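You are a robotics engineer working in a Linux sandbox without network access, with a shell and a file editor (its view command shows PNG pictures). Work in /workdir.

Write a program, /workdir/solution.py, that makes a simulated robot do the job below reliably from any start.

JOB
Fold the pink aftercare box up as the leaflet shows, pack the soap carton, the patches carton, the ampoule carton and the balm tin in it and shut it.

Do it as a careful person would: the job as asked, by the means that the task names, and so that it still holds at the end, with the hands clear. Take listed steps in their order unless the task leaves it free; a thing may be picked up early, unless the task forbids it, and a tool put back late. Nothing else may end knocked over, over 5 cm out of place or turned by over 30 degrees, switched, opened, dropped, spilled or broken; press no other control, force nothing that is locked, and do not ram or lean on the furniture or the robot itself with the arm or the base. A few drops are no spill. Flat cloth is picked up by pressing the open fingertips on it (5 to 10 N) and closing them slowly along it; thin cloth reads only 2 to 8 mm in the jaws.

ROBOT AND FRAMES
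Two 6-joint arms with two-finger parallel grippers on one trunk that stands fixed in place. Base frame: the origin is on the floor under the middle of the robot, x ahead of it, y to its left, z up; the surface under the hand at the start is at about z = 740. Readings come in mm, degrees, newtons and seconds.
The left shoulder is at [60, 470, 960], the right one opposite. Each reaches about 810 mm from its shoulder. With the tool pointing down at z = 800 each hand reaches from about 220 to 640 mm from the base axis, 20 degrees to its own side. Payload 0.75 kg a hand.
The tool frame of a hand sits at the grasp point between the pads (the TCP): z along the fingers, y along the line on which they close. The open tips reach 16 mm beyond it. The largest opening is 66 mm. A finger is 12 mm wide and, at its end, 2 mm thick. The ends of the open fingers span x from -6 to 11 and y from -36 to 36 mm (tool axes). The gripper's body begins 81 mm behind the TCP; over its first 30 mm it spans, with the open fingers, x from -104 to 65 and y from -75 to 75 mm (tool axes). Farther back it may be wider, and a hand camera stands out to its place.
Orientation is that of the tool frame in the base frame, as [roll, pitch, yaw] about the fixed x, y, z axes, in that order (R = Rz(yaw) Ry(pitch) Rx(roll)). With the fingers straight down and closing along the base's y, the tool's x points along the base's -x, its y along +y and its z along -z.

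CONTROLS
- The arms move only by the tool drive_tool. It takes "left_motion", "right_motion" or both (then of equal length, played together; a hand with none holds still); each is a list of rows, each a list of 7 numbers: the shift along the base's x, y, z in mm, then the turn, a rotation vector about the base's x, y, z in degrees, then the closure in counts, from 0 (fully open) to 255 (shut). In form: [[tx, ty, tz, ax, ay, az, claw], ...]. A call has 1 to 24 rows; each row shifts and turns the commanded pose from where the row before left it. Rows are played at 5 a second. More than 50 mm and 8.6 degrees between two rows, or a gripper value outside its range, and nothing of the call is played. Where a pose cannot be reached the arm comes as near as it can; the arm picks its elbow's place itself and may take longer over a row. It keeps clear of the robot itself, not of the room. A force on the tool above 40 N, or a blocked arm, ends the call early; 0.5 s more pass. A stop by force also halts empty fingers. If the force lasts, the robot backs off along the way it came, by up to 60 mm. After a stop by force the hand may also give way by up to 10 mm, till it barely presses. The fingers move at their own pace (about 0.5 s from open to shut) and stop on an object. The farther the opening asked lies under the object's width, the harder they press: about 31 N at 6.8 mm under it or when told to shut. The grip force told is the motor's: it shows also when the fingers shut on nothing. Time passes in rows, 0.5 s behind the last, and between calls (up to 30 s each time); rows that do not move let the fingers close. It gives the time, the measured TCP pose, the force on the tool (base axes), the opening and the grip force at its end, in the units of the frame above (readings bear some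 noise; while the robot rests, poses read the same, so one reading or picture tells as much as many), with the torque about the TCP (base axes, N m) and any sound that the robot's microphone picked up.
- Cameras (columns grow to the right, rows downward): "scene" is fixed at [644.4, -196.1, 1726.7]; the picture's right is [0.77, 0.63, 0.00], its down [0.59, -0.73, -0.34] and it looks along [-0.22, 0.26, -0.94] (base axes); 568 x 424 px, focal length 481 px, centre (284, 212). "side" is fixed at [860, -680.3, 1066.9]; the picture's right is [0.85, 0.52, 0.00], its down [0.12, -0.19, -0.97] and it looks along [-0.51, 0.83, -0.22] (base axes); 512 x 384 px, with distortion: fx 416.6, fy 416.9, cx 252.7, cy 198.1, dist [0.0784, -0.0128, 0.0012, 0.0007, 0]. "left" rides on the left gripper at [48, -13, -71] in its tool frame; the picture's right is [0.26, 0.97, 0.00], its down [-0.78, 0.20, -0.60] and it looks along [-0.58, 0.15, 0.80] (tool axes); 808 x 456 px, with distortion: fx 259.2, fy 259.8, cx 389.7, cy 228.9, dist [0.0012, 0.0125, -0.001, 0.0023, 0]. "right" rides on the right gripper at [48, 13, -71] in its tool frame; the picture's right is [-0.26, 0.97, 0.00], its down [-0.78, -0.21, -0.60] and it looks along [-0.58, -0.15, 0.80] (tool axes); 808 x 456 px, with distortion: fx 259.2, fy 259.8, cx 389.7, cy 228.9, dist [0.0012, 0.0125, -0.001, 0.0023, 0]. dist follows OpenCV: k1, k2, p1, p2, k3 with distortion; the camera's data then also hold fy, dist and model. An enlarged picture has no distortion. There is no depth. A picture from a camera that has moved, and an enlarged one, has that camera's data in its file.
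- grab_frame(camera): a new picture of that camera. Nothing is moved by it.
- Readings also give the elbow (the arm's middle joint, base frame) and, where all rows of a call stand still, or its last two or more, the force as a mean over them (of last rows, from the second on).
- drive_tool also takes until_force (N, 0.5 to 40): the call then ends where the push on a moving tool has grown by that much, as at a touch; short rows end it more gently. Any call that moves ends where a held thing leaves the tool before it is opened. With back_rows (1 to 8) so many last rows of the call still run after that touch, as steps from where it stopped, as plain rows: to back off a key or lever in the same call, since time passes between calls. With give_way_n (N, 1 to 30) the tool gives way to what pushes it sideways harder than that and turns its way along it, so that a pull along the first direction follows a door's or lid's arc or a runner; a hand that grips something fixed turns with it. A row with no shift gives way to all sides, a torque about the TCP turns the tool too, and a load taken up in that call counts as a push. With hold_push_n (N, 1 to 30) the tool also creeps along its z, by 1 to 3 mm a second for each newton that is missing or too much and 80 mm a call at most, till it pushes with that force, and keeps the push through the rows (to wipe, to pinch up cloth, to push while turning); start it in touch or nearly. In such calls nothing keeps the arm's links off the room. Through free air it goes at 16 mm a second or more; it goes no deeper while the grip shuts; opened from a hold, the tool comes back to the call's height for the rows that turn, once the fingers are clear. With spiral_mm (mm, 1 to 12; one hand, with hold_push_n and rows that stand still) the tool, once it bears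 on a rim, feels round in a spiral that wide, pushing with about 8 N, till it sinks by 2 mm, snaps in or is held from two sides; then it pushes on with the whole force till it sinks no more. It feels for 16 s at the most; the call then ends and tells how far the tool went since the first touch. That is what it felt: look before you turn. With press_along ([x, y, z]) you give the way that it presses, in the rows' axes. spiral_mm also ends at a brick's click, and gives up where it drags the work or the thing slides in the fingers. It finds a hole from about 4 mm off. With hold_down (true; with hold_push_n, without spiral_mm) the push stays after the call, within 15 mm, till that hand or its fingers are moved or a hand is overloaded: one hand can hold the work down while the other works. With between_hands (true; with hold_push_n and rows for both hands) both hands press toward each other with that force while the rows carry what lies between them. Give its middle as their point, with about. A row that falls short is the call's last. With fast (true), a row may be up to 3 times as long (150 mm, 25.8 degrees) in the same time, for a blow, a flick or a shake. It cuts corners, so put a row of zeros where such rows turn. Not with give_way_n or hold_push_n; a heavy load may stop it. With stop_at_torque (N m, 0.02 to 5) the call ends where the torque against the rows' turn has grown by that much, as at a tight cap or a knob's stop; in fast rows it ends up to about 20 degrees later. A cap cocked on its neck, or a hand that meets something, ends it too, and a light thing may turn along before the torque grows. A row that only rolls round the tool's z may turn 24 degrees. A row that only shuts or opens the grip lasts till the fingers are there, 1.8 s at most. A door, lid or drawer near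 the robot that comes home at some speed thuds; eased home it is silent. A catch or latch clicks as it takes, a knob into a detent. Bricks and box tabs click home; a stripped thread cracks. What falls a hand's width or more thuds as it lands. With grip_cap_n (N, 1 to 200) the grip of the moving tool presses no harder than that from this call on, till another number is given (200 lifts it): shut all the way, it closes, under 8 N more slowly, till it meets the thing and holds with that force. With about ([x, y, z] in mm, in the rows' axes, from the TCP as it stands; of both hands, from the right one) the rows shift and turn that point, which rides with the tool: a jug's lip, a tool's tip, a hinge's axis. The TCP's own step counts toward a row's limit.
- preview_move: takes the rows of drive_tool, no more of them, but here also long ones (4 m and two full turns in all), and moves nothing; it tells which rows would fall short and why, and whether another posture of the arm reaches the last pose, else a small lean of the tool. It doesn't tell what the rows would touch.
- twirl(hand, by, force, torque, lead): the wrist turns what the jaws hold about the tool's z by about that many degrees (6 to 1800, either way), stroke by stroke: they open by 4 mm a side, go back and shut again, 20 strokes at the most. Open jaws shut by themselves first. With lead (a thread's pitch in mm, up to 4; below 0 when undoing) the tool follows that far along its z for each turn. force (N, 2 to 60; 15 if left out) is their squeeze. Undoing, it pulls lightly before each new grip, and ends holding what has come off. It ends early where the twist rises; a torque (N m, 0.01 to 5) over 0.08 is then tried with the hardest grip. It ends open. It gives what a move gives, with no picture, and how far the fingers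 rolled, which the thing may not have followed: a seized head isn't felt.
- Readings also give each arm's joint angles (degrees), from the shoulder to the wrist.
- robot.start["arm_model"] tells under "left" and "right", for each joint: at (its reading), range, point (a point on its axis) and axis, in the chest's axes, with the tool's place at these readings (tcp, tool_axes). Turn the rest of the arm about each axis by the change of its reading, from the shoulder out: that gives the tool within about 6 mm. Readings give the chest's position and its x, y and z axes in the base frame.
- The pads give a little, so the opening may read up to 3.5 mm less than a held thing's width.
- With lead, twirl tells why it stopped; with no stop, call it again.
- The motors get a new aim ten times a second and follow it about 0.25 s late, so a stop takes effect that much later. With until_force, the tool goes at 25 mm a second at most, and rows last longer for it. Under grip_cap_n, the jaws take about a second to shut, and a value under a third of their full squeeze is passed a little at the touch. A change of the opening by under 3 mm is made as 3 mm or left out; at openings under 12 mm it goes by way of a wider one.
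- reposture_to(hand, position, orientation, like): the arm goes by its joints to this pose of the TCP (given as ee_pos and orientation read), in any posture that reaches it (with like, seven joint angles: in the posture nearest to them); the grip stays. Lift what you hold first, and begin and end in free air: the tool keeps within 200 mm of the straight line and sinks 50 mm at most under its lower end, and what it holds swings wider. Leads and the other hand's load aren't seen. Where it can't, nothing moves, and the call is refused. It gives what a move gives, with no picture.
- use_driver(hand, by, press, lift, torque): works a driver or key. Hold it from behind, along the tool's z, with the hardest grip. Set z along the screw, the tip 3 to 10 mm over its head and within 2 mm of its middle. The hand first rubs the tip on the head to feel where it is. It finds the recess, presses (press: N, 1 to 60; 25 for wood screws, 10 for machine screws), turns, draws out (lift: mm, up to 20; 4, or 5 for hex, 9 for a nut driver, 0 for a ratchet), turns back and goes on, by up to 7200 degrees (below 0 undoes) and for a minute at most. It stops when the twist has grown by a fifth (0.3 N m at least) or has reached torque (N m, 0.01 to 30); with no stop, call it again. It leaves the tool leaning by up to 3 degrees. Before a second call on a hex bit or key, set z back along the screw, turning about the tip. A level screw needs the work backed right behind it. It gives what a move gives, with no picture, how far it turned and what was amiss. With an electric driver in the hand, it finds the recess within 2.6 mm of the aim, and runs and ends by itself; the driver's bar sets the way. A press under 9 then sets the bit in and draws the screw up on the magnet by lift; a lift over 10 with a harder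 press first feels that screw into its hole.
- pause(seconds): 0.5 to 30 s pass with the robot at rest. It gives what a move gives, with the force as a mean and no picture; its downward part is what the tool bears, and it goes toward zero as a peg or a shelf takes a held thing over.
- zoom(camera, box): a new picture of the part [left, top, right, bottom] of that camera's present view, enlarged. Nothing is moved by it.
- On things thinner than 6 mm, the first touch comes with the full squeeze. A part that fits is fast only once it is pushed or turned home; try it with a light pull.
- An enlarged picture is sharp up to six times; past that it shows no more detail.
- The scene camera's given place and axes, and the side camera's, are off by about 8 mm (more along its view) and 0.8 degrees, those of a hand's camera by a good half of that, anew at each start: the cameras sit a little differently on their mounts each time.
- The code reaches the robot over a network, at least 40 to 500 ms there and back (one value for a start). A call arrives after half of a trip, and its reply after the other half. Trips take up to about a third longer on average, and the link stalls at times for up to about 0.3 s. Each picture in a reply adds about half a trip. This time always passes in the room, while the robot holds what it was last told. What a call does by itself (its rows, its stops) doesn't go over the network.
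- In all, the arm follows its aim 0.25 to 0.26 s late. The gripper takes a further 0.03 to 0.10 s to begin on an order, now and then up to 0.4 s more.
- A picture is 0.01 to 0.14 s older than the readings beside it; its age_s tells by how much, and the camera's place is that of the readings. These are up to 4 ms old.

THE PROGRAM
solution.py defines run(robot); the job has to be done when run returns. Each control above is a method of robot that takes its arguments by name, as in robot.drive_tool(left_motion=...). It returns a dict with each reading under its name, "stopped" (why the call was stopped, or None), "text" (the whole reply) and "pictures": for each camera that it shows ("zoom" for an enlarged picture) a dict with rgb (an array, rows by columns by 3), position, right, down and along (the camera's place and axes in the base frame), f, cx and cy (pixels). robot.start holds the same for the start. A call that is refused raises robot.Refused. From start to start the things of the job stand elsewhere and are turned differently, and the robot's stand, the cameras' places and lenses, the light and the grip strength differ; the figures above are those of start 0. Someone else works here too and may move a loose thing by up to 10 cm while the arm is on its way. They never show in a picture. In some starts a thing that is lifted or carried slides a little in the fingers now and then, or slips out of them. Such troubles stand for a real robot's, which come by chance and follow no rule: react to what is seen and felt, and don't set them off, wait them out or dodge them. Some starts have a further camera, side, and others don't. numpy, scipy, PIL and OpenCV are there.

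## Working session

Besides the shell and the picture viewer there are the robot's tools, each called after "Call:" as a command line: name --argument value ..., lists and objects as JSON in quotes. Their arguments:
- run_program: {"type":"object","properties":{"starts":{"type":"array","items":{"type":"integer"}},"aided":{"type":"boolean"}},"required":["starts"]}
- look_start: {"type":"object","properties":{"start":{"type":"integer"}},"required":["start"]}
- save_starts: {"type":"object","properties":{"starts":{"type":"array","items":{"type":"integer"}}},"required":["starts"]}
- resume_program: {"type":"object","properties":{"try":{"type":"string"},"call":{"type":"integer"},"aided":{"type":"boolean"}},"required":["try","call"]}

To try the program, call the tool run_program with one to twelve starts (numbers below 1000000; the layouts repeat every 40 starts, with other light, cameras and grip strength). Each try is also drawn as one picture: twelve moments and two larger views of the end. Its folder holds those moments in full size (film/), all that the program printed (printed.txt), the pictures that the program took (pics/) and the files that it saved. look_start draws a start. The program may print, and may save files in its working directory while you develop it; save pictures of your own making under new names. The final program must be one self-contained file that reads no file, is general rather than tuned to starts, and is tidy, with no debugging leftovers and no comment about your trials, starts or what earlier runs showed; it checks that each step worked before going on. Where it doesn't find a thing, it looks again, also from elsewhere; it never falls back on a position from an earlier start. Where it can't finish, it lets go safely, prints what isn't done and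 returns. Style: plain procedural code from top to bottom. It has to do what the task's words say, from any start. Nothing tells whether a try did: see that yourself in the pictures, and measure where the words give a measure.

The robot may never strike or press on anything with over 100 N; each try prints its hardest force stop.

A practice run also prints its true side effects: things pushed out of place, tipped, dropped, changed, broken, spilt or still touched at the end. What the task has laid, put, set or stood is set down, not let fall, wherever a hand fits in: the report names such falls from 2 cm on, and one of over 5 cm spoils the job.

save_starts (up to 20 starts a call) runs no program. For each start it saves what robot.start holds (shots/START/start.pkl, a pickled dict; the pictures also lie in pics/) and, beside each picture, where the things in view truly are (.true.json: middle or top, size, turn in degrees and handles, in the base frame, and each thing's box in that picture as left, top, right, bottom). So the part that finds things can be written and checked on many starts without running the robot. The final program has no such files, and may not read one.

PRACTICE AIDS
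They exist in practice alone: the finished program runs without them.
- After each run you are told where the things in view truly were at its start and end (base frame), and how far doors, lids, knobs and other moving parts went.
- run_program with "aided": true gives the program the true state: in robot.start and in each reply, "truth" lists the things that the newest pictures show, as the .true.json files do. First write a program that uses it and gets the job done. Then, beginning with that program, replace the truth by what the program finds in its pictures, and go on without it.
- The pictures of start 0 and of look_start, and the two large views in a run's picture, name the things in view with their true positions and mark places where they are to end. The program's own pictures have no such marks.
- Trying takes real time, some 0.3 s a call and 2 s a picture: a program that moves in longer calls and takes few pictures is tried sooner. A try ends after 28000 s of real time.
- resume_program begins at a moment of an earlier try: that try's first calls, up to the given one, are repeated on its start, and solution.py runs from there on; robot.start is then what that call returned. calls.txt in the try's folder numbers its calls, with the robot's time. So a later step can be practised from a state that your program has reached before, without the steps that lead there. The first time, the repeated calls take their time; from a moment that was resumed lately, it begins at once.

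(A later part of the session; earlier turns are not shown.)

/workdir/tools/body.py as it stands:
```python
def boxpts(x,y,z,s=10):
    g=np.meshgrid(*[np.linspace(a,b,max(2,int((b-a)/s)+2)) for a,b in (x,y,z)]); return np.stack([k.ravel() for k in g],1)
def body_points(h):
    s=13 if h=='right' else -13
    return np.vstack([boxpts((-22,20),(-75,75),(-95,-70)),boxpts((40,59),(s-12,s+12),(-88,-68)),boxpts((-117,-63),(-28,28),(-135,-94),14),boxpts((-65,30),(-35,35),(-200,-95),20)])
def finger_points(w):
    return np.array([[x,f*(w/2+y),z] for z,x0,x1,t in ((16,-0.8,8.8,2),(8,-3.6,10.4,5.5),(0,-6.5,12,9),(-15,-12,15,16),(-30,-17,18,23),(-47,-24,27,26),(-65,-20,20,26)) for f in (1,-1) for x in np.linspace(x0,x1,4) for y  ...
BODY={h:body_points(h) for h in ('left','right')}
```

```bash
cd /workdir; cp tools/dry_extra.keep tools/dry_extra.py; cat tools/vt.py tools/util.py; cat tools/dry.py; cat tools/dry_extra.py; cat runs/056_start5/log.txt | cut -c1-220
```

```text
# vision test helpers
import sys,glob,json,pickle,time; sys.path.insert(0,'/workdir/tools')
import util
for f in sorted(glob.glob('/workdir/prog/[a-z]_*.py')): exec(open(f).read())
def axes(p): return orthonormal([p['right'],p['down'],p['along']])
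def draw(view,fit):
    im=view['rgb'].copy(); im[view['open']==0]//=2; im[...,2][view['open']==0]+=60
    pts,pix,n,pan=box_edges(view,fit['box'],panel_frames(fit['angles']))
    if len(pts):
        off,drop=find_steps(view['pink'],view['open'],pix,n,3)
        for p,o,d in zip(pix,off,drop): cv2.circle(im,(int(p[0]+.5),int(p[1]+.5)),2,(0,140,0) if d>.15 and abs(o)<2 else (0,0,255),-1)
    return im
FLAT={n:0. for n in NAMES[1:]}
import json, numpy as np, cv2
from PIL import Image
def load(path):
    p=json.load(open(path.replace('.png','.json')))
    p={k:(np.array(v,float) if isinstance(v,list) else v) for k,v in p.items()}
    p['rgb']=np.array(Image.open(path).convert('RGB'))
    return p
def project(p,P):
    P=np.asarray(P,float); d=P-p['position']
    z=d@p['along']; x=d@p['right']/z; y=d@p['down']/z
    if 'dist' in p:
        k1,k2,p1,p2,k3=p['dist']; r2=x*x+y*y; g=1+k1*r2+k2*r2*r2+k3*r2**3
        x,y=x*g+2*p1*x*y+p2*(r2+2*x*x), y*g+p1*(r2+2*y*y)+2*p2*x*y
    return np.stack([p['f']*x+p['cx'],p.get('fy',p['f'])*y+p['cy']],-1)
def rectify(p,c,yaw,xr,yr,s,z=742):
    a=np.radians(yaw); X,Y=np.meshgrid(np.arange(xr[0],xr[1],1/s),np.arange(yr[1],yr[0],-1/s))
    P=np.stack([c[0]+np.cos(a)*X-np.sin(a)*Y,c[1]+np.sin(a)*X+np.cos(a)*Y,0*X+z],-1)
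    uv=project(p,P).astype(np.float32)
    im=cv2.remap(p['rgb'],uv[...,0],uv[...,1],cv2.INTER_CUBIC)
    h,w=p['rgb'].shape[:2]
    return im,(uv[...,0]>2)&(uv[...,0]<w-3)&(uv[...,1]>2)&(uv[...,1]<h-3)
def sheet(files,out,cols=3,scale=1.0):
    ims=[Image.open(f).convert('RGB') if isinstance(f,str) else Image.fromarray(f) for f in files]
    w=max(i.width for i in ims);h=max(i.height for i in ims)
    im=Image.new('RGB',(w*cols,h*((len(ims)+cols-1)//cols)))
    for i,f in enumerate(ims): im.paste(f,((i%cols)*w,(i//cols)*h))
    if scale!=1: im=im.resize((int(im.width*scale),int(im.height*scale)),Image.LANCZOS)
    im.save(out)
# dry run of the program: reach, wrist pitch, clearances. usage: dry.py [x y yaw] [noise]
import sys,glob,os,pickle,numpy as np
from scipy.spatial.distance import cdist
os.chdir('/tmp')
for f_ in sorted(glob.glob('/workdir/prog/[a-z]_*.py')): exec(open(f_).read())
exec(open('/workdir/tools/body.py').read())
A_=[float(a) for a in sys.argv[1:]]; START=A_[:3] or (338,89,-21); NOISE=A_[3] if len(A_)>3 else 0; rng=np.random.default_rng(int(A_[4]) if len(A_)>4 else 0)
cur={}; worst={}; LIM=dict(pitch=12,elbow=20,table=12,plat=15,lim=8,hands=22,body=8,fly=10); where=['']
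def box_points():
    fr=panel_frames(state['angles']); return np.vstack([placed(fr,EDGE_PANEL,EDGE_PLACE),placed(fr,FACE_PANEL,FACE_PLACE)])@state['box'][0].T+state['box'][1]
def check(h,q,w,flying):
    p,R,J,P=chain(arms[h]['model'],q); b=BODY[h]@R.T+p; f=finger_points(w)@R.T+p; arm=np.linspace(P[2],P[4],12); a=np.vstack([b,f]); cur[h]=(a,arm); rg=arms[h]['model']['range']
    m={'pitch':abs(np.degrees(q[4])),'elbow':np.degrees(q[2]),'table':b[:,2].min()-740,'plat':np.hypot(np.maximum(a[:,0]-190,0),np.maximum(a[:,2]-833,0)).min(),'lim':np.degrees(np.minimum(q-rg[:,0],rg[:,1]-q).min())}; jl=np.minimum(q-rg[:,0],rg[:,1]-q).argmin()
    if 'box' in state:
        B=box_points()[::2]; m['body']=cdist(b[::2],B).min()
        if flying: m['fly']=cdist(f,B).min()
    o=cur.get('left' if h=='right' else 'right')
    if o: m['hands']=min(cdist(a[::2],o[0][::2]).min(),cdist(a,o[1]).min()-30,cdist(arm,o[0]).min()-30,cdist(arm,o[1]).min()-60)
    for k,v in m.items():
        if v<LIM[k]: key=(where[0],h[0],k+str(jl)*(k=='lim')); worst[key]=min(worst.get(key,1e9),round(v))
_cf=commands_for
def commands_for(hand,path,speed,rows=None):
    names=[]; f=sys._getframe(1)
    while f and f.f_code.co_name!='<module>': names.append(f.f_code.co_name); f=f.f_back
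    where[0]='<'.join([n for n in names if n[0]!='<' and n not in('go','attempt')][:3]); q=arms[hand]['q']; w=arms[hand]['aim'].width
    out=_cf(hand,path,speed,rows); M=arms[hand]['model']
    for p,R,c in out[::-1][::2][::-1]:
        q=solve_joints(M,p,R,q)[0]; check(hand,q,max(66*(1-c/255),path[-1].width if path[-1].squeeze else 0),'travel' in names)
    return out
SAG*=0; YIELD*=0; FRICTION*=0; CALLS=[0]
class Fake:
    start=pickle.load(open('/workdir/shots/5/start.pkl','rb')); Refused=KeyError
    def drive_tool(s,**k): CALLS[0]+=1; return {**s.start,'stopped':None}
    reposture_to=pause=drive_tool
def read_joints(hand): return arms[hand]['q'] if 'q' in arms[hand] else posture(hand,Pose(*arms[hand]['sent'],0,0,0))[0]
_reading=reading
def reading(hand,name): return arms[hand]['aim'].width if name=='gripper_width' else 10 if name=='grip_force' else _reading(hand,name)
PIC=dict(rgb=np.full((456,808,3),200,np.uint8),f=259.2,fy=259.8,cx=389.7,cy=228.9,dist=[0,0,0,0,0]); Fake.grab_frame=lambda s,camera:{'pictures':{camera:PIC}}
def fit_mount(hand,view): return True
def find_steps(image,valid,pixels,normals,reach): return np.zeros(len(pixels)),np.full(len(pixels),.5)
def true_joints(hand): return arms[hand]['q']
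LOOKS=os.environ.get('LOOKS')
def look(hand,doubt=None,still=False):
    CALLS[0]+=2
    if 'seen' not in state: state.update(seen=1,box=flat_frame(*START))
    if LOOKS and state['calibrated']:
        v=hand_view(hand); o=cur.get('left' if hand=='right' else 'right')
        if o:
            px,ins=to_pixels(v,(o[0]-v['t'])@v['R']); m=np.zeros(v['open'].shape,np.uint8)
            for p,d in zip(px[ins],np.linalg.norm(o[0]-v['t'],axis=1)[ins]): cv2.circle(m,(int(p[0]),int(p[1])),int(259*9/d)+1,1,-1)
            hide(v,m)
        A=state['angles']; fit=fit_box(v,state['box'],A,{n:2.0 if abs(A[n])>3 else 0.7 for n in A}|dict.fromkeys(doubt or {},6.0),(3.,1.)); f=sys._getframe(1)
        while f.f_code.co_name in('approach','<genexpr>','<lambda>','look'): f=f.f_back
        sp=np.sqrt(np.diag(fit['covariance'])) if fit['found'] else np.zeros(6)
        print('   look',f.f_code.co_name,hand[0],fit['found'],sp.round(1).tolist(),' '.join(f"{n}:{fit['spread'][n]:.1f}" for n in doubt or {}))
    return True
if os.path.exists('/workdir/tools/dry_extra.py'): exec(open('/workdir/tools/dry_extra.py').read())
start_up(Fake())
for name,step in STEPS:
    try: step()
    except Trouble as e: print('TROUBLE',name,where[0],e); break
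    if worst: print(name,CALLS[0],' | '.join(f'{k[0]} {k[1]} {k[2]}={v}' for k,v in worst.items()))
    worst.clear()
print('calls',CALLS[0])
_fe=fold_ear
_look=look
def look(hand,doubt=None,still=False):
    for n in EARS:
        if state['angles'][n]==70: state['angles'][n]=80.
    return _look(hand,doubt,still)
_rd=reading
def reading(hand,name): return _rd(hand,name)
STEP 0 find the blank call 2 t 4
  offsets [-0.1, -0.0, 0.2, 0.7, -1.0, -2.9, -0.4, 0.1, 0.1, 1.0, -1.2, 1.0]
STEP 1 fold the left side up call 44 t 76
 look 47 slide_blank l   131/0.99/0.8 [338.0, 88.0, -21.0] err [0.0, -1.0, 0.0] nudge 0.2 
   slide_blank 52 ->  
 look 55 arrange l   109/1.00/0.8 [378.0, 158.0, -30.0] err [-0.0, -1.0, 0.0] nudge 0.1 
 look 59 fold_flat l   176/0.98/0.4 [377.0, 157.0, -29.0] err [-1.0, -2.0, 1.0] nudge 0.4 ls=1(0)
   level_tilt 62 left side 7 62.7 -> -3.6 
   ~ catch_edge 67 ls52 [378.0, 158.0, -30.0, 0.0]
 look 72 fold_flat l   174/0.99/0.4 [384.0, 154.0, -29.0] err [-1.0, -3.0, -0.0] nudge 0.3 ls=28(26)
   ~ bend_panel 81 ls76 [385.0, 156.0, -29.0, 0.0]
   bend_panel 83 left side 13.9 102.9 ->  
 look 86 fold_flat l   171/0.98/0.5 [385.0, 154.0, -29.0] err [-1.0, -2.0, -0.0] nudge 0.2 ls=42(42)
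   ~ bend_panel 95 ls119 [386.0, 156.0, -29.0, 0.0]
   bend_panel 97 left side 21.2 117.4 ->  
 look 101 slide_blank l   108/0.98/1.2 [385.0, 153.0, -29.0] err [-2.0, -2.0, -0.0] nudge 0.1 
   slide_blank 106 ->  
 look 109 arrange l   114/1.00/0.8 [376.0, 165.0, -30.0] err [-1.0, -1.0, -0.0] nudge 0.1 
 look 113 fold_flat l   182/0.99/0.5 [377.0, 164.0, -30.0] err [-0.0, -2.0, -0.0] nudge 0.2 ls=68(68)
   ~ bend_panel 121 ls135 lbe-3 lfe-3 [377.0, 166.0, -30.0, 0.0]
   bend_panel 123 left side 35.8 138.0 ->  
 look 126 fold_flat l   188/0.98/0.6 [379.0, 163.0, -30.0] err [1.0, -2.0, -0.0] nudge 0.2 ls=79(79)
STEP 2 fold the right side up call 126 t 233
 look 129 fold_flat l   120/1.00/1.6 [379.0, 163.0, -30.0] err [1.0, -2.0, -0.0] nudge 0.1 rs=-0(0)
   level_tilt 132 right side 7 62.7 -> -3.3 
   ~ catch_edge 137 rs5 ls79 [378.0, 164.0, -29.0, 0.0]
 look 142 fold_flat l   117/1.00/1.4 [380.0, 166.0, -31.0] err [1.0, -2.0, 0.0] nudge 0.1 rs=4(5)
   level_tilt 145 right side 7 62.7 -> -3.2 
   ~ catch_edge 150 rs54 ls79 [373.0, 169.0, -29.0, 0.0]
 look 155 fold_flat l   108/0.96/1.7 [372.0, 168.0, -30.0] err [-0.0, -2.0, -1.0] nudge 0.2 rs=15(27)
   ~ bend_panel 164 rs77 ls79 [371.0, 170.0, -29.0, 0.0]
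   bend_panel 166 right side 9.9 94.8 ->  
 look 169 fold_flat l   109/0.99/2.0 [375.0, 169.0, -29.0] err [4.0, -2.0, -0.0] nudge 0.2 rs=48(44)
   ~ bend_panel 178 rs128 ls79 [371.0, 170.0, -29.0, 0.0]
   bend_panel 180 right side 24.9 124.9 ->  
 look 183 fold_flat l   118/1.00/1.9 [374.0, 170.0, -29.0] err [3.0, -1.0, -0.0] nudge 0.1 rs=74(72)
   ~ bend_panel 190 rs140 rfe-10 rbe-10 ls79 [371.0, 171.0, -29.0, 0.0]
   bend_panel 192 right side 35.8 138.0 ->  
 look 195 fold_flat l   117/1.00/2.0 [373.0, 169.0, -29.0] err [2.0, -2.0, -0.0] nudge 0.1 rs=84(82)
STEP 3 fold the front ears in call 195 t 365
 look 199 slide_blank l   111/1.00/1.1 [372.0, 170.0, -29.0] err [1.0, -1.0, -0.0] nudge 0.1 
   slide_blank 204 ->  
 look 207 arrange l   107/1.00/1.3 [369.0, 101.0, -32.0] err [-1.0, -1.0, 0.0] nudge 0.1 
 look 211 pin l   147/1.00/1.0 [370.0, 99.0, -32.0] err [0.0, -3.0, 0.0] nudge 0.1 
 look 216 fold_ear r   146/0.93/0.6 [376.0, 101.0, -31.0] err [3.0, 1.0, 1.0] nudge 0.2 rfe=1(0)
   ~ fold_ear 220 rfe135 rs78 ls78 [373.0, 100.0, -32.0, 0.0]
 look 224 fold_ear r   159/0.92/1.0 [378.0, 101.0, -31.0] err [5.0, 1.0, 1.0] nudge 0.2 rfe=78(78)
 look 227 fold_ear r   218/0.96/0.7 [376.0, 103.0, -31.0] err [3.0, 3.0, 1.0] nudge 0.2 lfe=-1(-1)
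   ~ fold_ear 231 lfe134 ls74 rfe78 rs78 [373.0, 100.0, -32.0, 0.0]
 look 235 fold_ear r   228/0.95/0.5 [377.0, 104.0, -31.0] err [4.0, 4.0, 1.0] nudge 0.2 lfe=77(78)
STEP 4 roll the front wall in call 238 t 453
 look 241 loosen_inner_wall l   87/0.92/0.8 [374.0, 99.0, -32.0] err [1.0, -1.0, 0.0] nudge 0.1 iw=1(-0)
   level_tilt 244 inner wall 8 62.5 -> -3.3 
   ~ catch_edge 249 iw33 wt20 rfe78 lfe78 rs78 ls74 [373.0, 100.0, -32.0, 0.0]
 look 254 loosen_inner_wall l   89/0.97/0.8 [373.0, 103.0, -31.0] err [1.0, 0.0, -1.0] nudge 0.2 iw=17(13)
 look 257 pin l   160/0.99/0.9 [372.0, 101.0, -30.0] err [-0.0, -2.0, -0.0] nudge 0.1 
 look 262 fold_front r   138/0.96/0.9 [375.0, 105.0, -30.0] err [3.0, 2.0, 1.0] nudge 0.2 iw=19(13)
   ~ raise_front 268 iw39 wt42 ls74 fw80 rfe90 lfe96 rs77 [372.0, 103.0, -30.0, 0.0]
   raise_front 269 ->  
 look 272 fold_front r   118/0.70/1.3 [374.0, 105.0, -30.0] err [1.0, 2.0, -0.0] nudge 0.2 fw=52(44) iw=21(20)
   ~ roll_front 276 wt41 iw41 fw92 rfe108 ls78 lfe114 rs79 [373.0, 103.0, -30.0, 0.0]
   roll_front 281 ->  
   ~ press_tabs_home 288 fw90 iw101 wt79 lfe90 rfe90 ls89 rs89 [372.0, 101.0, -31.0, 0.0]
  TEXT 289 ['heard: click, click']
   press_tabs_home 292 ->  
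 look 295 fold_front r   103/0.89/1.7 [377.0, 107.0, -30.0] err [3.0, 2.0, 1.0] nudge 0.1 fw=90(90) wt=84(79)
STEP 5 fold the back ears in call 295 t 566
 look 299 hold_front r   72/0.97/1.5 [376.0, 105.0, -30.0] err [2.0, 0.0, 1.0] nudge 0.0 wt=84(79)
 look 307 fold_ear l   146/0.98/1.4 [363.0, 100.0, -19.0] err [1.0, -4.0, 0.0] nudge 0.2 lbe=-1(-1) wt=84(79) iw=96(101)
   ~ fold_ear 311 iw101 fw90 wt79 lbe144 rfe90 ls89 lfe90 rs89 [362.0, 103.0, -19.0, 0.0]
 look 315 fold_ear l   165/0.98/1.0 [363.0, 101.0, -19.0] err [1.0, -2.0, 0.0] nudge 0.0 lbe=84(84) wt=84(79) iw=96(101)
 look 318 fold_ear l   146/0.97/1.5 [365.0, 99.0, -19.0] err [3.0, -4.0, 0.0] nudge 0.1 rbe=6(0) wt=84(79) iw=96(101)
   ~ fold_ear 322 iw101 fw90 wt79 rbe148 rfe90 rs89 lfe90 lbe84 ls89 [362.0, 103.0, -19.0, 0.0]
 look 326 fold_ear l   200/0.98/0.7 [367.0, 98.0, -18.0] err [5.0, -5.0, 1.0] nudge 0.3 rbe=86(86) wt=84(79) iw=96(101)
STEP 6 crease the wings call 329 t 637
 look 333 fold_flat l   219/0.88/0.4 [365.0, 95.0, -18.0] err [1.0, -2.0, -0.0] nudge 0.2 wt=83(78) rw=-1(0)
   level_tilt 336 right wing 5 52.8 -> -3.0 
   ~ catch_edge 341 rw3 rbe86 lbe84 rs89 ls89 rfe90 [364.0, 100.0, -20.0, 0.0]
 look 346 fold_flat l   219/0.90/0.6 [360.0, 104.0, -22.0] err [3.0, -2.0, -1.0] nudge 0.1 rw=3(3)
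   level_tilt 349 right wing 5 52.8 -> -3.0 
   ~ catch_edge 354 rw17 rbe86 lbe84 rs89 ls89 rfe90 [359.0, 106.0, -22.0, 0.0]
 look 359 fold_flat l   218/0.91/0.6 [357.0, 111.0, -23.0] err [3.0, -3.0, -0.0] nudge 0.1 rw=35(17)
   ~ bend_panel 367 rw53 rbe86 lbe83 rs89 ls89 rfe90 [354.0, 114.0, -23.0, 0.0]
   bend_panel 369 right wing 23.7 131.3 ->  
 look 372 fold_flat l   173/0.92/0.6 [356.0, 113.0, -23.0] err [2.0, -1.0, -0.0] nudge 0.0 rw=33(28)
   ~ bend_panel 383 rw132 rbe86 lbe83 rs89 ls89 rfe90 [354.0, 114.0, -23.0, 0.0]
   bend_panel 385 right wing 23.1 130.0 ->  
 look 388 fold_flat l   176/0.93/0.6 [357.0, 113.0, -23.0] err [2.0, -1.0, -0.0] nudge 0.1 rw=78(76)
   ~ bend_panel 395 rw152 rbe86 lbe83 rs89 ls89 iw101 [355.0, 114.0, -23.0, 0.0]
   bend_panel 397 right wing 45.8 149.7 ->  
 look 400 fold_flat l   175/0.91/0.6 [357.0, 113.0, -23.0] err [2.0, -1.0, -0.0] nudge 0.0 rw=90(89)
 look 404 fold_flat l   110/1.00/1.4 [356.0, 113.0, -23.0] err [1.0, -1.0, -0.0] nudge 0.1 lw=1(1)
   level_tilt 407 left wing 5 52.8 -> -3.4 
   ~ catch_edge 412 lw57 lbe83 rw89 rbe86 ls89 rs89 lfe90 [355.0, 114.0, -23.0, 0.0]
 look 417 fold_flat l   106/1.00/1.3 [347.0, 115.0, -26.0] err [1.0, -1.0, 0.0] nudge 0.1 lw=25(30)
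   ~ bend_panel 428 lw130 lbe83 rw89 rbe86 ls89 rs89 lfe90 [346.0, 116.0, -26.0, 0.0]
   bend_panel 430 left wing 20.0 122.5 ->  
 look 433 fold_flat l   107/1.00/1.3 [350.0, 114.0, -26.0] err [2.0, -1.0, 0.0] nudge 0.0 lw=76(76)
   ~ bend_panel 440 lw152 rw89 lbe83 rbe86 ls89 rs89 iw101 [348.0, 115.0, -26.0, 0.0]
   bend_panel 442 left wing 45.8 149.7 ->  
 look 445 fold_flat l   104/0.98/1.3 [349.0, 113.0, -26.0] err [1.0, -2.0, 0.0] nudge 0.0 lw=90(89)
STEP 7 crease the flap call 445 t 856
 look 448 fold_flat l   85/0.98/2.3 [345.0, 116.0, -26.0] err [-3.0, 1.0, -0.0] nudge 0.2 fl=-4(0)
   level_tilt 451 flap 7 56.2 -> -3.4 
   ~ catch_edge 456 fl51 rw89 lw89 rbe86 lbe83 rs89 ls89 [348.0, 115.0, -26.0, 0.0]
 look 461 fold_flat l   80/0.84/2.3 [333.0, 111.0, -29.0] err [-4.0, 3.0, -1.0] nudge 0.2 fl=4(25)
 look 465 hold_front r   93/0.98/1.4 [341.0, 111.0, -27.0] err [4.0, 3.0, 1.0] nudge 0.1 iw=95(101)
 look 476 fold_flat l   74/0.84/2.5 [357.0, 106.0, -20.0] err [-4.0, 1.0, -1.0] nudge 0.1 fl=3(25)
   level_tilt 479 flap 7 56.2 -> -3.5 
   ~ catch_edge 484 fl76 rw89 lw89 rbe86 lbe83 rs89 ls89 [361.0, 104.0, -19.0, 0.0]
 look 489 fold_flat l   75/0.79/2.3 [349.0, 101.0, -21.0] err [-5.0, 3.0, -1.0] nudge 0.1 fl=-2(41)
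   level_tilt 492 flap 7 56.2 -> -3.5 
   ~ catch_edge 497 fl130 rw89 lw89 lbe83 rbe86 rs89 ls89 iw102 [350.0, 107.0, -21.0, 0.0]
 look 502 fold_flat l FAILED wide 37/0.37/4.2 [349.0, 101.0, -21.0] err [4.0, 4.0, 2.0] nudge 0.0 fl=-7(74)
 look 506 find_box l   210/0.86/0.7 [344.0, 94.0, -23.0] err [-1.0, -3.0, -0.0] nudge 0.1 iw=95(102) fl=62(nan)
 look 509 fold_flat l   81/0.86/2.4 [338.0, 100.0, -24.0] err [-7.0, 3.0, -1.0] nudge 0.2 fl=78(74)
STEP 8 fold the back wall up call 509 t 964
 look 513 hold_front r   91/0.98/1.4 [343.0, 96.0, -22.0] err [-2.0, -1.0, 1.0] nudge 0.1 iw=95(102)
 look 521 raise_back l FAILED wide 87/0.40/1.7 [364.0, 106.0, -18.0] err [1.0, 3.0, 1.0] nudge 0.0 iw=95(104) bw=-3(-0) lid=8(nan) fl=97(nan)
 look 524 find_box l   192/0.89/0.8 [362.0, 100.0, -19.0] err [-1.0, -3.0, 0.0] nudge 0.1 iw=95(104) bw=-1(-0) lid=1(nan) fl=76(nan)
 look 527 raise_back l FAILED wide 99/0.51/1.4 [362.0, 100.0, -19.0] err [-1.0, -3.0, 0.0] nudge 0.0 iw=95(104) bw=-5(-0) lid=11(nan) fl=86(nan)
 look 530 find_box l   202/0.91/0.8 [361.0, 100.0, -19.0] err [-2.0, -3.0, 0.0] nudge 0.2 iw=95(104) bw=-1(-0) lid=1(nan) fl=76(nan)
 look 533 raise_back l FAILED wide 104/0.51/1.5 [361.0, 100.0, -19.0] err [-2.0, -3.0, 0.0] nudge 0.0 fw=97(90) iw=95(104) bw=-2(-0) lid=8(nan) fl=88(nan)
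 look 536 find_box l   182/0.87/0.8 [361.0, 100.0, -19.0] err [-2.0, -3.0, 0.0] nudge 0.1 iw=95(104) bw=-0(-0) lid=0(nan) fl=76(nan)
 look 539 raise_back l FAILED wide 122/0.54/1.3 [361.0, 100.0, -19.0] err [-2.0, -3.0, -1.0] nudge 0.0 fw=95(90) iw=95(104) bw=-7(-0) lid=16(nan) fl=94(nan)
 look 542 find_box l   185/0.89/0.8 [361.0, 100.0, -19.0] err [-2.0, -3.0, -1.0] nudge 0.1 iw=95(103) bw=-0(-0) lid=-0(nan) fl=76(nan)
PRINT 542 Could not fold the back wall up: the box is not to be seen from near
 look 549 find_box l   224/0.95/0.7 [359.0, 94.0, -19.0] err [-2.0, -4.0, 0.0] nudge 0.3 iw=95(104)
 look 553 hold_front r   89/0.99/1.4 [360.0, 95.0, -18.0] err [-1.0, -3.0, 1.0] nudge 0.2 iw=95(104)
 look 561 raise_back l FAILED wide 111/0.51/1.4 [364.0, 106.0, -18.0] err [-2.0, 2.0, 1.0] nudge 0.0 fw=95(90) iw=95(105) bw=-4(-0) lid=9(nan) fl=90(nan)
 look 564 find_box l   195/0.87/0.8 [365.0, 101.0, -19.0] err [-1.0, -3.0, -0.0] nudge 0.2 iw=95(105) bw=-1(-0) lid=1(nan) fl=76(nan)
 look 567 raise_back l   160/0.83/1.1 [369.0, 102.0, -19.0] err [3.0, -2.0, 0.0] nudge 0.1 iw=95(105) bw=3(-0) lid=-2(nan) fl=77(nan)
   ~ lift_lid 573 iw105 fw90 wt75 fl68 rfe90 lfe90 lid13 rs89 rw89 ls89 [367.0, 103.0, -19.0, 0.0]
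   lift_lid 575 ->  
 look 578 raise_back l FAILED wide 113/0.65/1.6 [369.0, 102.0, -19.0] err [2.0, -1.0, 0.0] nudge 0.0 iw=95(105) bw=22(20) lid=-0(nan) fl=77(nan)
 look 581 find_box l   198/0.89/0.6 [364.0, 101.0, -20.0] err [-3.0, -2.0, -1.0] nudge 0.2 iw=95(105) bw=15(20) lid=6(nan) fl=74(nan)
 look 584 raise_back l FAILED wide 111/0.59/1.5 [364.0, 101.0, -20.0] err [-3.0, -2.0, -1.0] nudge 0.0 iw=95(105) bw=25(20) lid=-4(nan) fl=74(nan)
 look 587 find_box l   196/0.89/0.6 [365.0, 100.0, -19.0] err [-2.0, -3.0, -0.0] nudge 0.2 iw=95(105) bw=16(20) lid=4(nan) fl=75(nan)
 look 590 raise_back l FAILED wide 52/0.31/2.2 [365.0, 100.0, -19.0] err [-2.0, -3.0, -0.0] nudge 0.0 iw=95(105) bw=36(20) lid=7(nan) fl=72(nan)
 look 593 find_box l   196/0.89/0.6 [365.0, 101.0, -19.0] err [-1.0, -2.0, -0.0] nudge 0.2 iw=95(105) bw=15(20) lid=5(nan) fl=75(nan)
 look 596 raise_back l FAILED wide 54/0.33/2.2 [365.0, 101.0, -19.0] err [-1.0, -2.0, -0.0] nudge 0.0 iw=95(105) bw=34(20) lid=7(nan) fl=72(nan)
 look 599 find_box l   197/0.90/0.6 [365.0, 101.0, -19.0] err [-1.0, -2.0, -0.0] nudge 0.2 iw=95(105) bw=16(20) lid=5(nan) fl=75(nan)
PRINT 599 Could not fold the back wall up: the box is not to be seen from near
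 look 606 find_box l   216/0.93/0.5 [363.0, 93.0, -19.0] err [-0.0, -2.0, -0.0] nudge 0.2 ls=94(89) wt=80(74) iw=94(105)
 look 610 hold_front r   88/1.00/1.4 [362.0, 93.0, -18.0] err [-1.0, -2.0, 1.0] nudge 0.2 ls=94(89) wt=80(74) iw=94(105)
 look 618 raise_back l FAILED wide 113/0.57/1.4 [364.0, 106.0, -18.0] err [-2.0, 3.0, 1.0] nudge 0.0 ls=94(89) wt=80(74) iw=94(106) bw=28(19) lid=-7(nan) fl=75(nan)
 look 621 find_box l   193/0.89/0.6 [365.0, 100.0, -19.0] err [-1.0, -3.0, -0.0] nudge 0.2 wt=80(74) iw=94(106) bw=15(19) lid=4(nan) fl=75(nan)
 look 624 raise_back l   146/0.76/1.0 [370.0, 102.0, -19.0] err [4.0, -1.0, 0.0] nudge 0.1 wt=80(74) iw=94(106) bw=24(19) lid=-4(nan) fl=76(nan)
   ~ lift_lid 630 fl65 iw106 fw90 wt74 rfe90 lfe90 lid10 rs89 rw89 lw89 [366.0, 102.0, -19.0, 1.0]
   lift_lid 632 ->  
 look 635 raise_back l FAILED wide 109/0.56/2.0 [370.0, 102.0, -19.0] err [4.0, 0.0, 0.0] nudge 0.0 wt=80(74) iw=94(106) bw=25(24) lid=4(nan) fl=74(nan)
 look 638 find_box l   193/0.89/0.6 [363.0, 99.0, -19.0] err [-3.0, -3.0, -0.0] nudge 0.2 ls=94(89) wt=80(74) iw=94(106) bw=19(24) lid=7(nan) fl=70(nan)
 look 641 raise_back l  wide 99/0.72/1.2 [370.0, 101.0, -18.0] err [4.0, -1.0, 1.0] nudge 0.1 ls=94(89) wt=80(74) iw=94(106) bw=29(24) lid=-4(nan) fl=85(nan)
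   ~ push_lid_up 646 iw106 fw90 wt74 lid7 rfe90 fl70 lfe90 rw89 lw89 rs89 [366.0, 102.0, -19.0, 1.0]
   push_lid_up 647 ->  
 look 650 raise_back l FAILED wide 119/0.62/1.9 [370.0, 101.0, -18.0] err [4.0, -1.0, 1.0] nudge 0.0 ls=94(89) wt=80(74) iw=94(106) bw=44(nan) lid=3(nan) fl=101(70)
 look 653 find_box l   196/0.81/0.7 [363.0, 98.0, -19.0] err [-3.0, -4.0, -0.0] nudge 0.2 ls=94(89) iw=94(106) bw=36(44) lid=12(nan) fl=94(nan)
 look 656 raise_back l FAILED wide 123/0.69/1.8 [363.0, 98.0, -19.0] err [-3.0, -4.0, -0.0] nudge 0.0 ls=94(89) iw=94(106) bw=45(nan) lid=2(nan) fl=104(70)
 look 659 find_box l   195/0.81/0.7 [364.0, 99.0, -19.0] err [-2.0, -3.0, -0.0] nudge 0.1 ls=94(89) iw=94(106) bw=38(44) lid=8(nan) fl=96(nan)
 look 662 raise_back l FAILED wide 124/0.65/1.8 [364.0, 99.0, -19.0] err [-1.0, -3.0, -0.0] nudge 0.0 ls=94(89) fw=96(90) iw=94(106) bw=49(nan) lid=-3(nan) fl=105(70)
 look 665 find_box l   195/0.80/0.7 [365.0, 98.0, -19.0] err [-0.0, -4.0, -0.0] nudge 0.2 ls=94(89) iw=94(106) bw=39(43) lid=7(nan) fl=97(nan)
 look 668 raise_back l FAILED wide 122/0.58/1.8 [365.0, 98.0, -19.0] err [-0.0, -4.0, -0.0] nudge 0.0 ls=94(89) iw=94(106) bw=48(nan) lid=-1(nan) fl=100(70)
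 look 671 find_box l   194/0.80/0.7 [364.0, 98.0, -19.0] err [-1.0, -4.0, -0.0] nudge 0.2 ls=94(89) iw=94(106) bw=38(43) lid=7(nan) fl=97(nan)
PRINT 671 Could not fold the back wall up: the box is not to be seen from near
GAVE UP
```

```bash
cd /workdir; python3 tools/show.py 056_start5 155 359 461 489 272 521 578 650 653
```

```text
/056_start5 155 l ok 1 108/0.96/1.7 err [-0.5, -2.4, -0.5] rs=15(27)~3.4
/056_start5 359 l ok 1 218/0.91/0.6 err [2.9, -2.5, -0.1] rw=35(17)~4.0
/056_start5 461 l ok 1 80/0.84/2.3 err [-3.8, 2.7, -1.1] fl=4(25)~3.1
/056_start5 489 l ok 1 75/0.79/2.3 err [-4.6, 2.6, -1.4] fl=-2(41)~3.1
/056_start5 272 r ok 1 118/0.70/1.3 err [0.9, 2.4, -0.4] fw=52(44)~1.1 iw=21(20)~2.5
/056_start5 521 l FAIL 2 87/0.40/1.7 err [0.0, 0.0, 0.0] iw=95(104)~2.0 bw=-3(-0)~3.2 lid=8(nan)~4.2 fl=97(nan)~2.4
/056_start5 578 l FAIL 2 110/0.62/1.9 err [0.0, 0.0, 0.0] iw=95(105)~2.0 bw=21(20)~2.7 lid=1(nan)~3.4 fl=74(nan)~6.0
/056_start5 650 l FAIL 2 119/0.62/1.9 err [0.0, 0.0, 0.0] ls=94(89)~2.0 wt=80(74)~2.0 iw=94(106)~2.0 bw=44(nan)~2.7 lid=3(nan)~3.0 fl=101(70)~3.3
/056_start5 653 l ok 1 196/0.81/0.7 err [-3.0, -3.5, -0.3] ls=94(89)~1.7 iw=94(106)~2.0 bw=36(44)~1.9 lid=12(nan)~2.4 fl=94(nan)~2.5
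```

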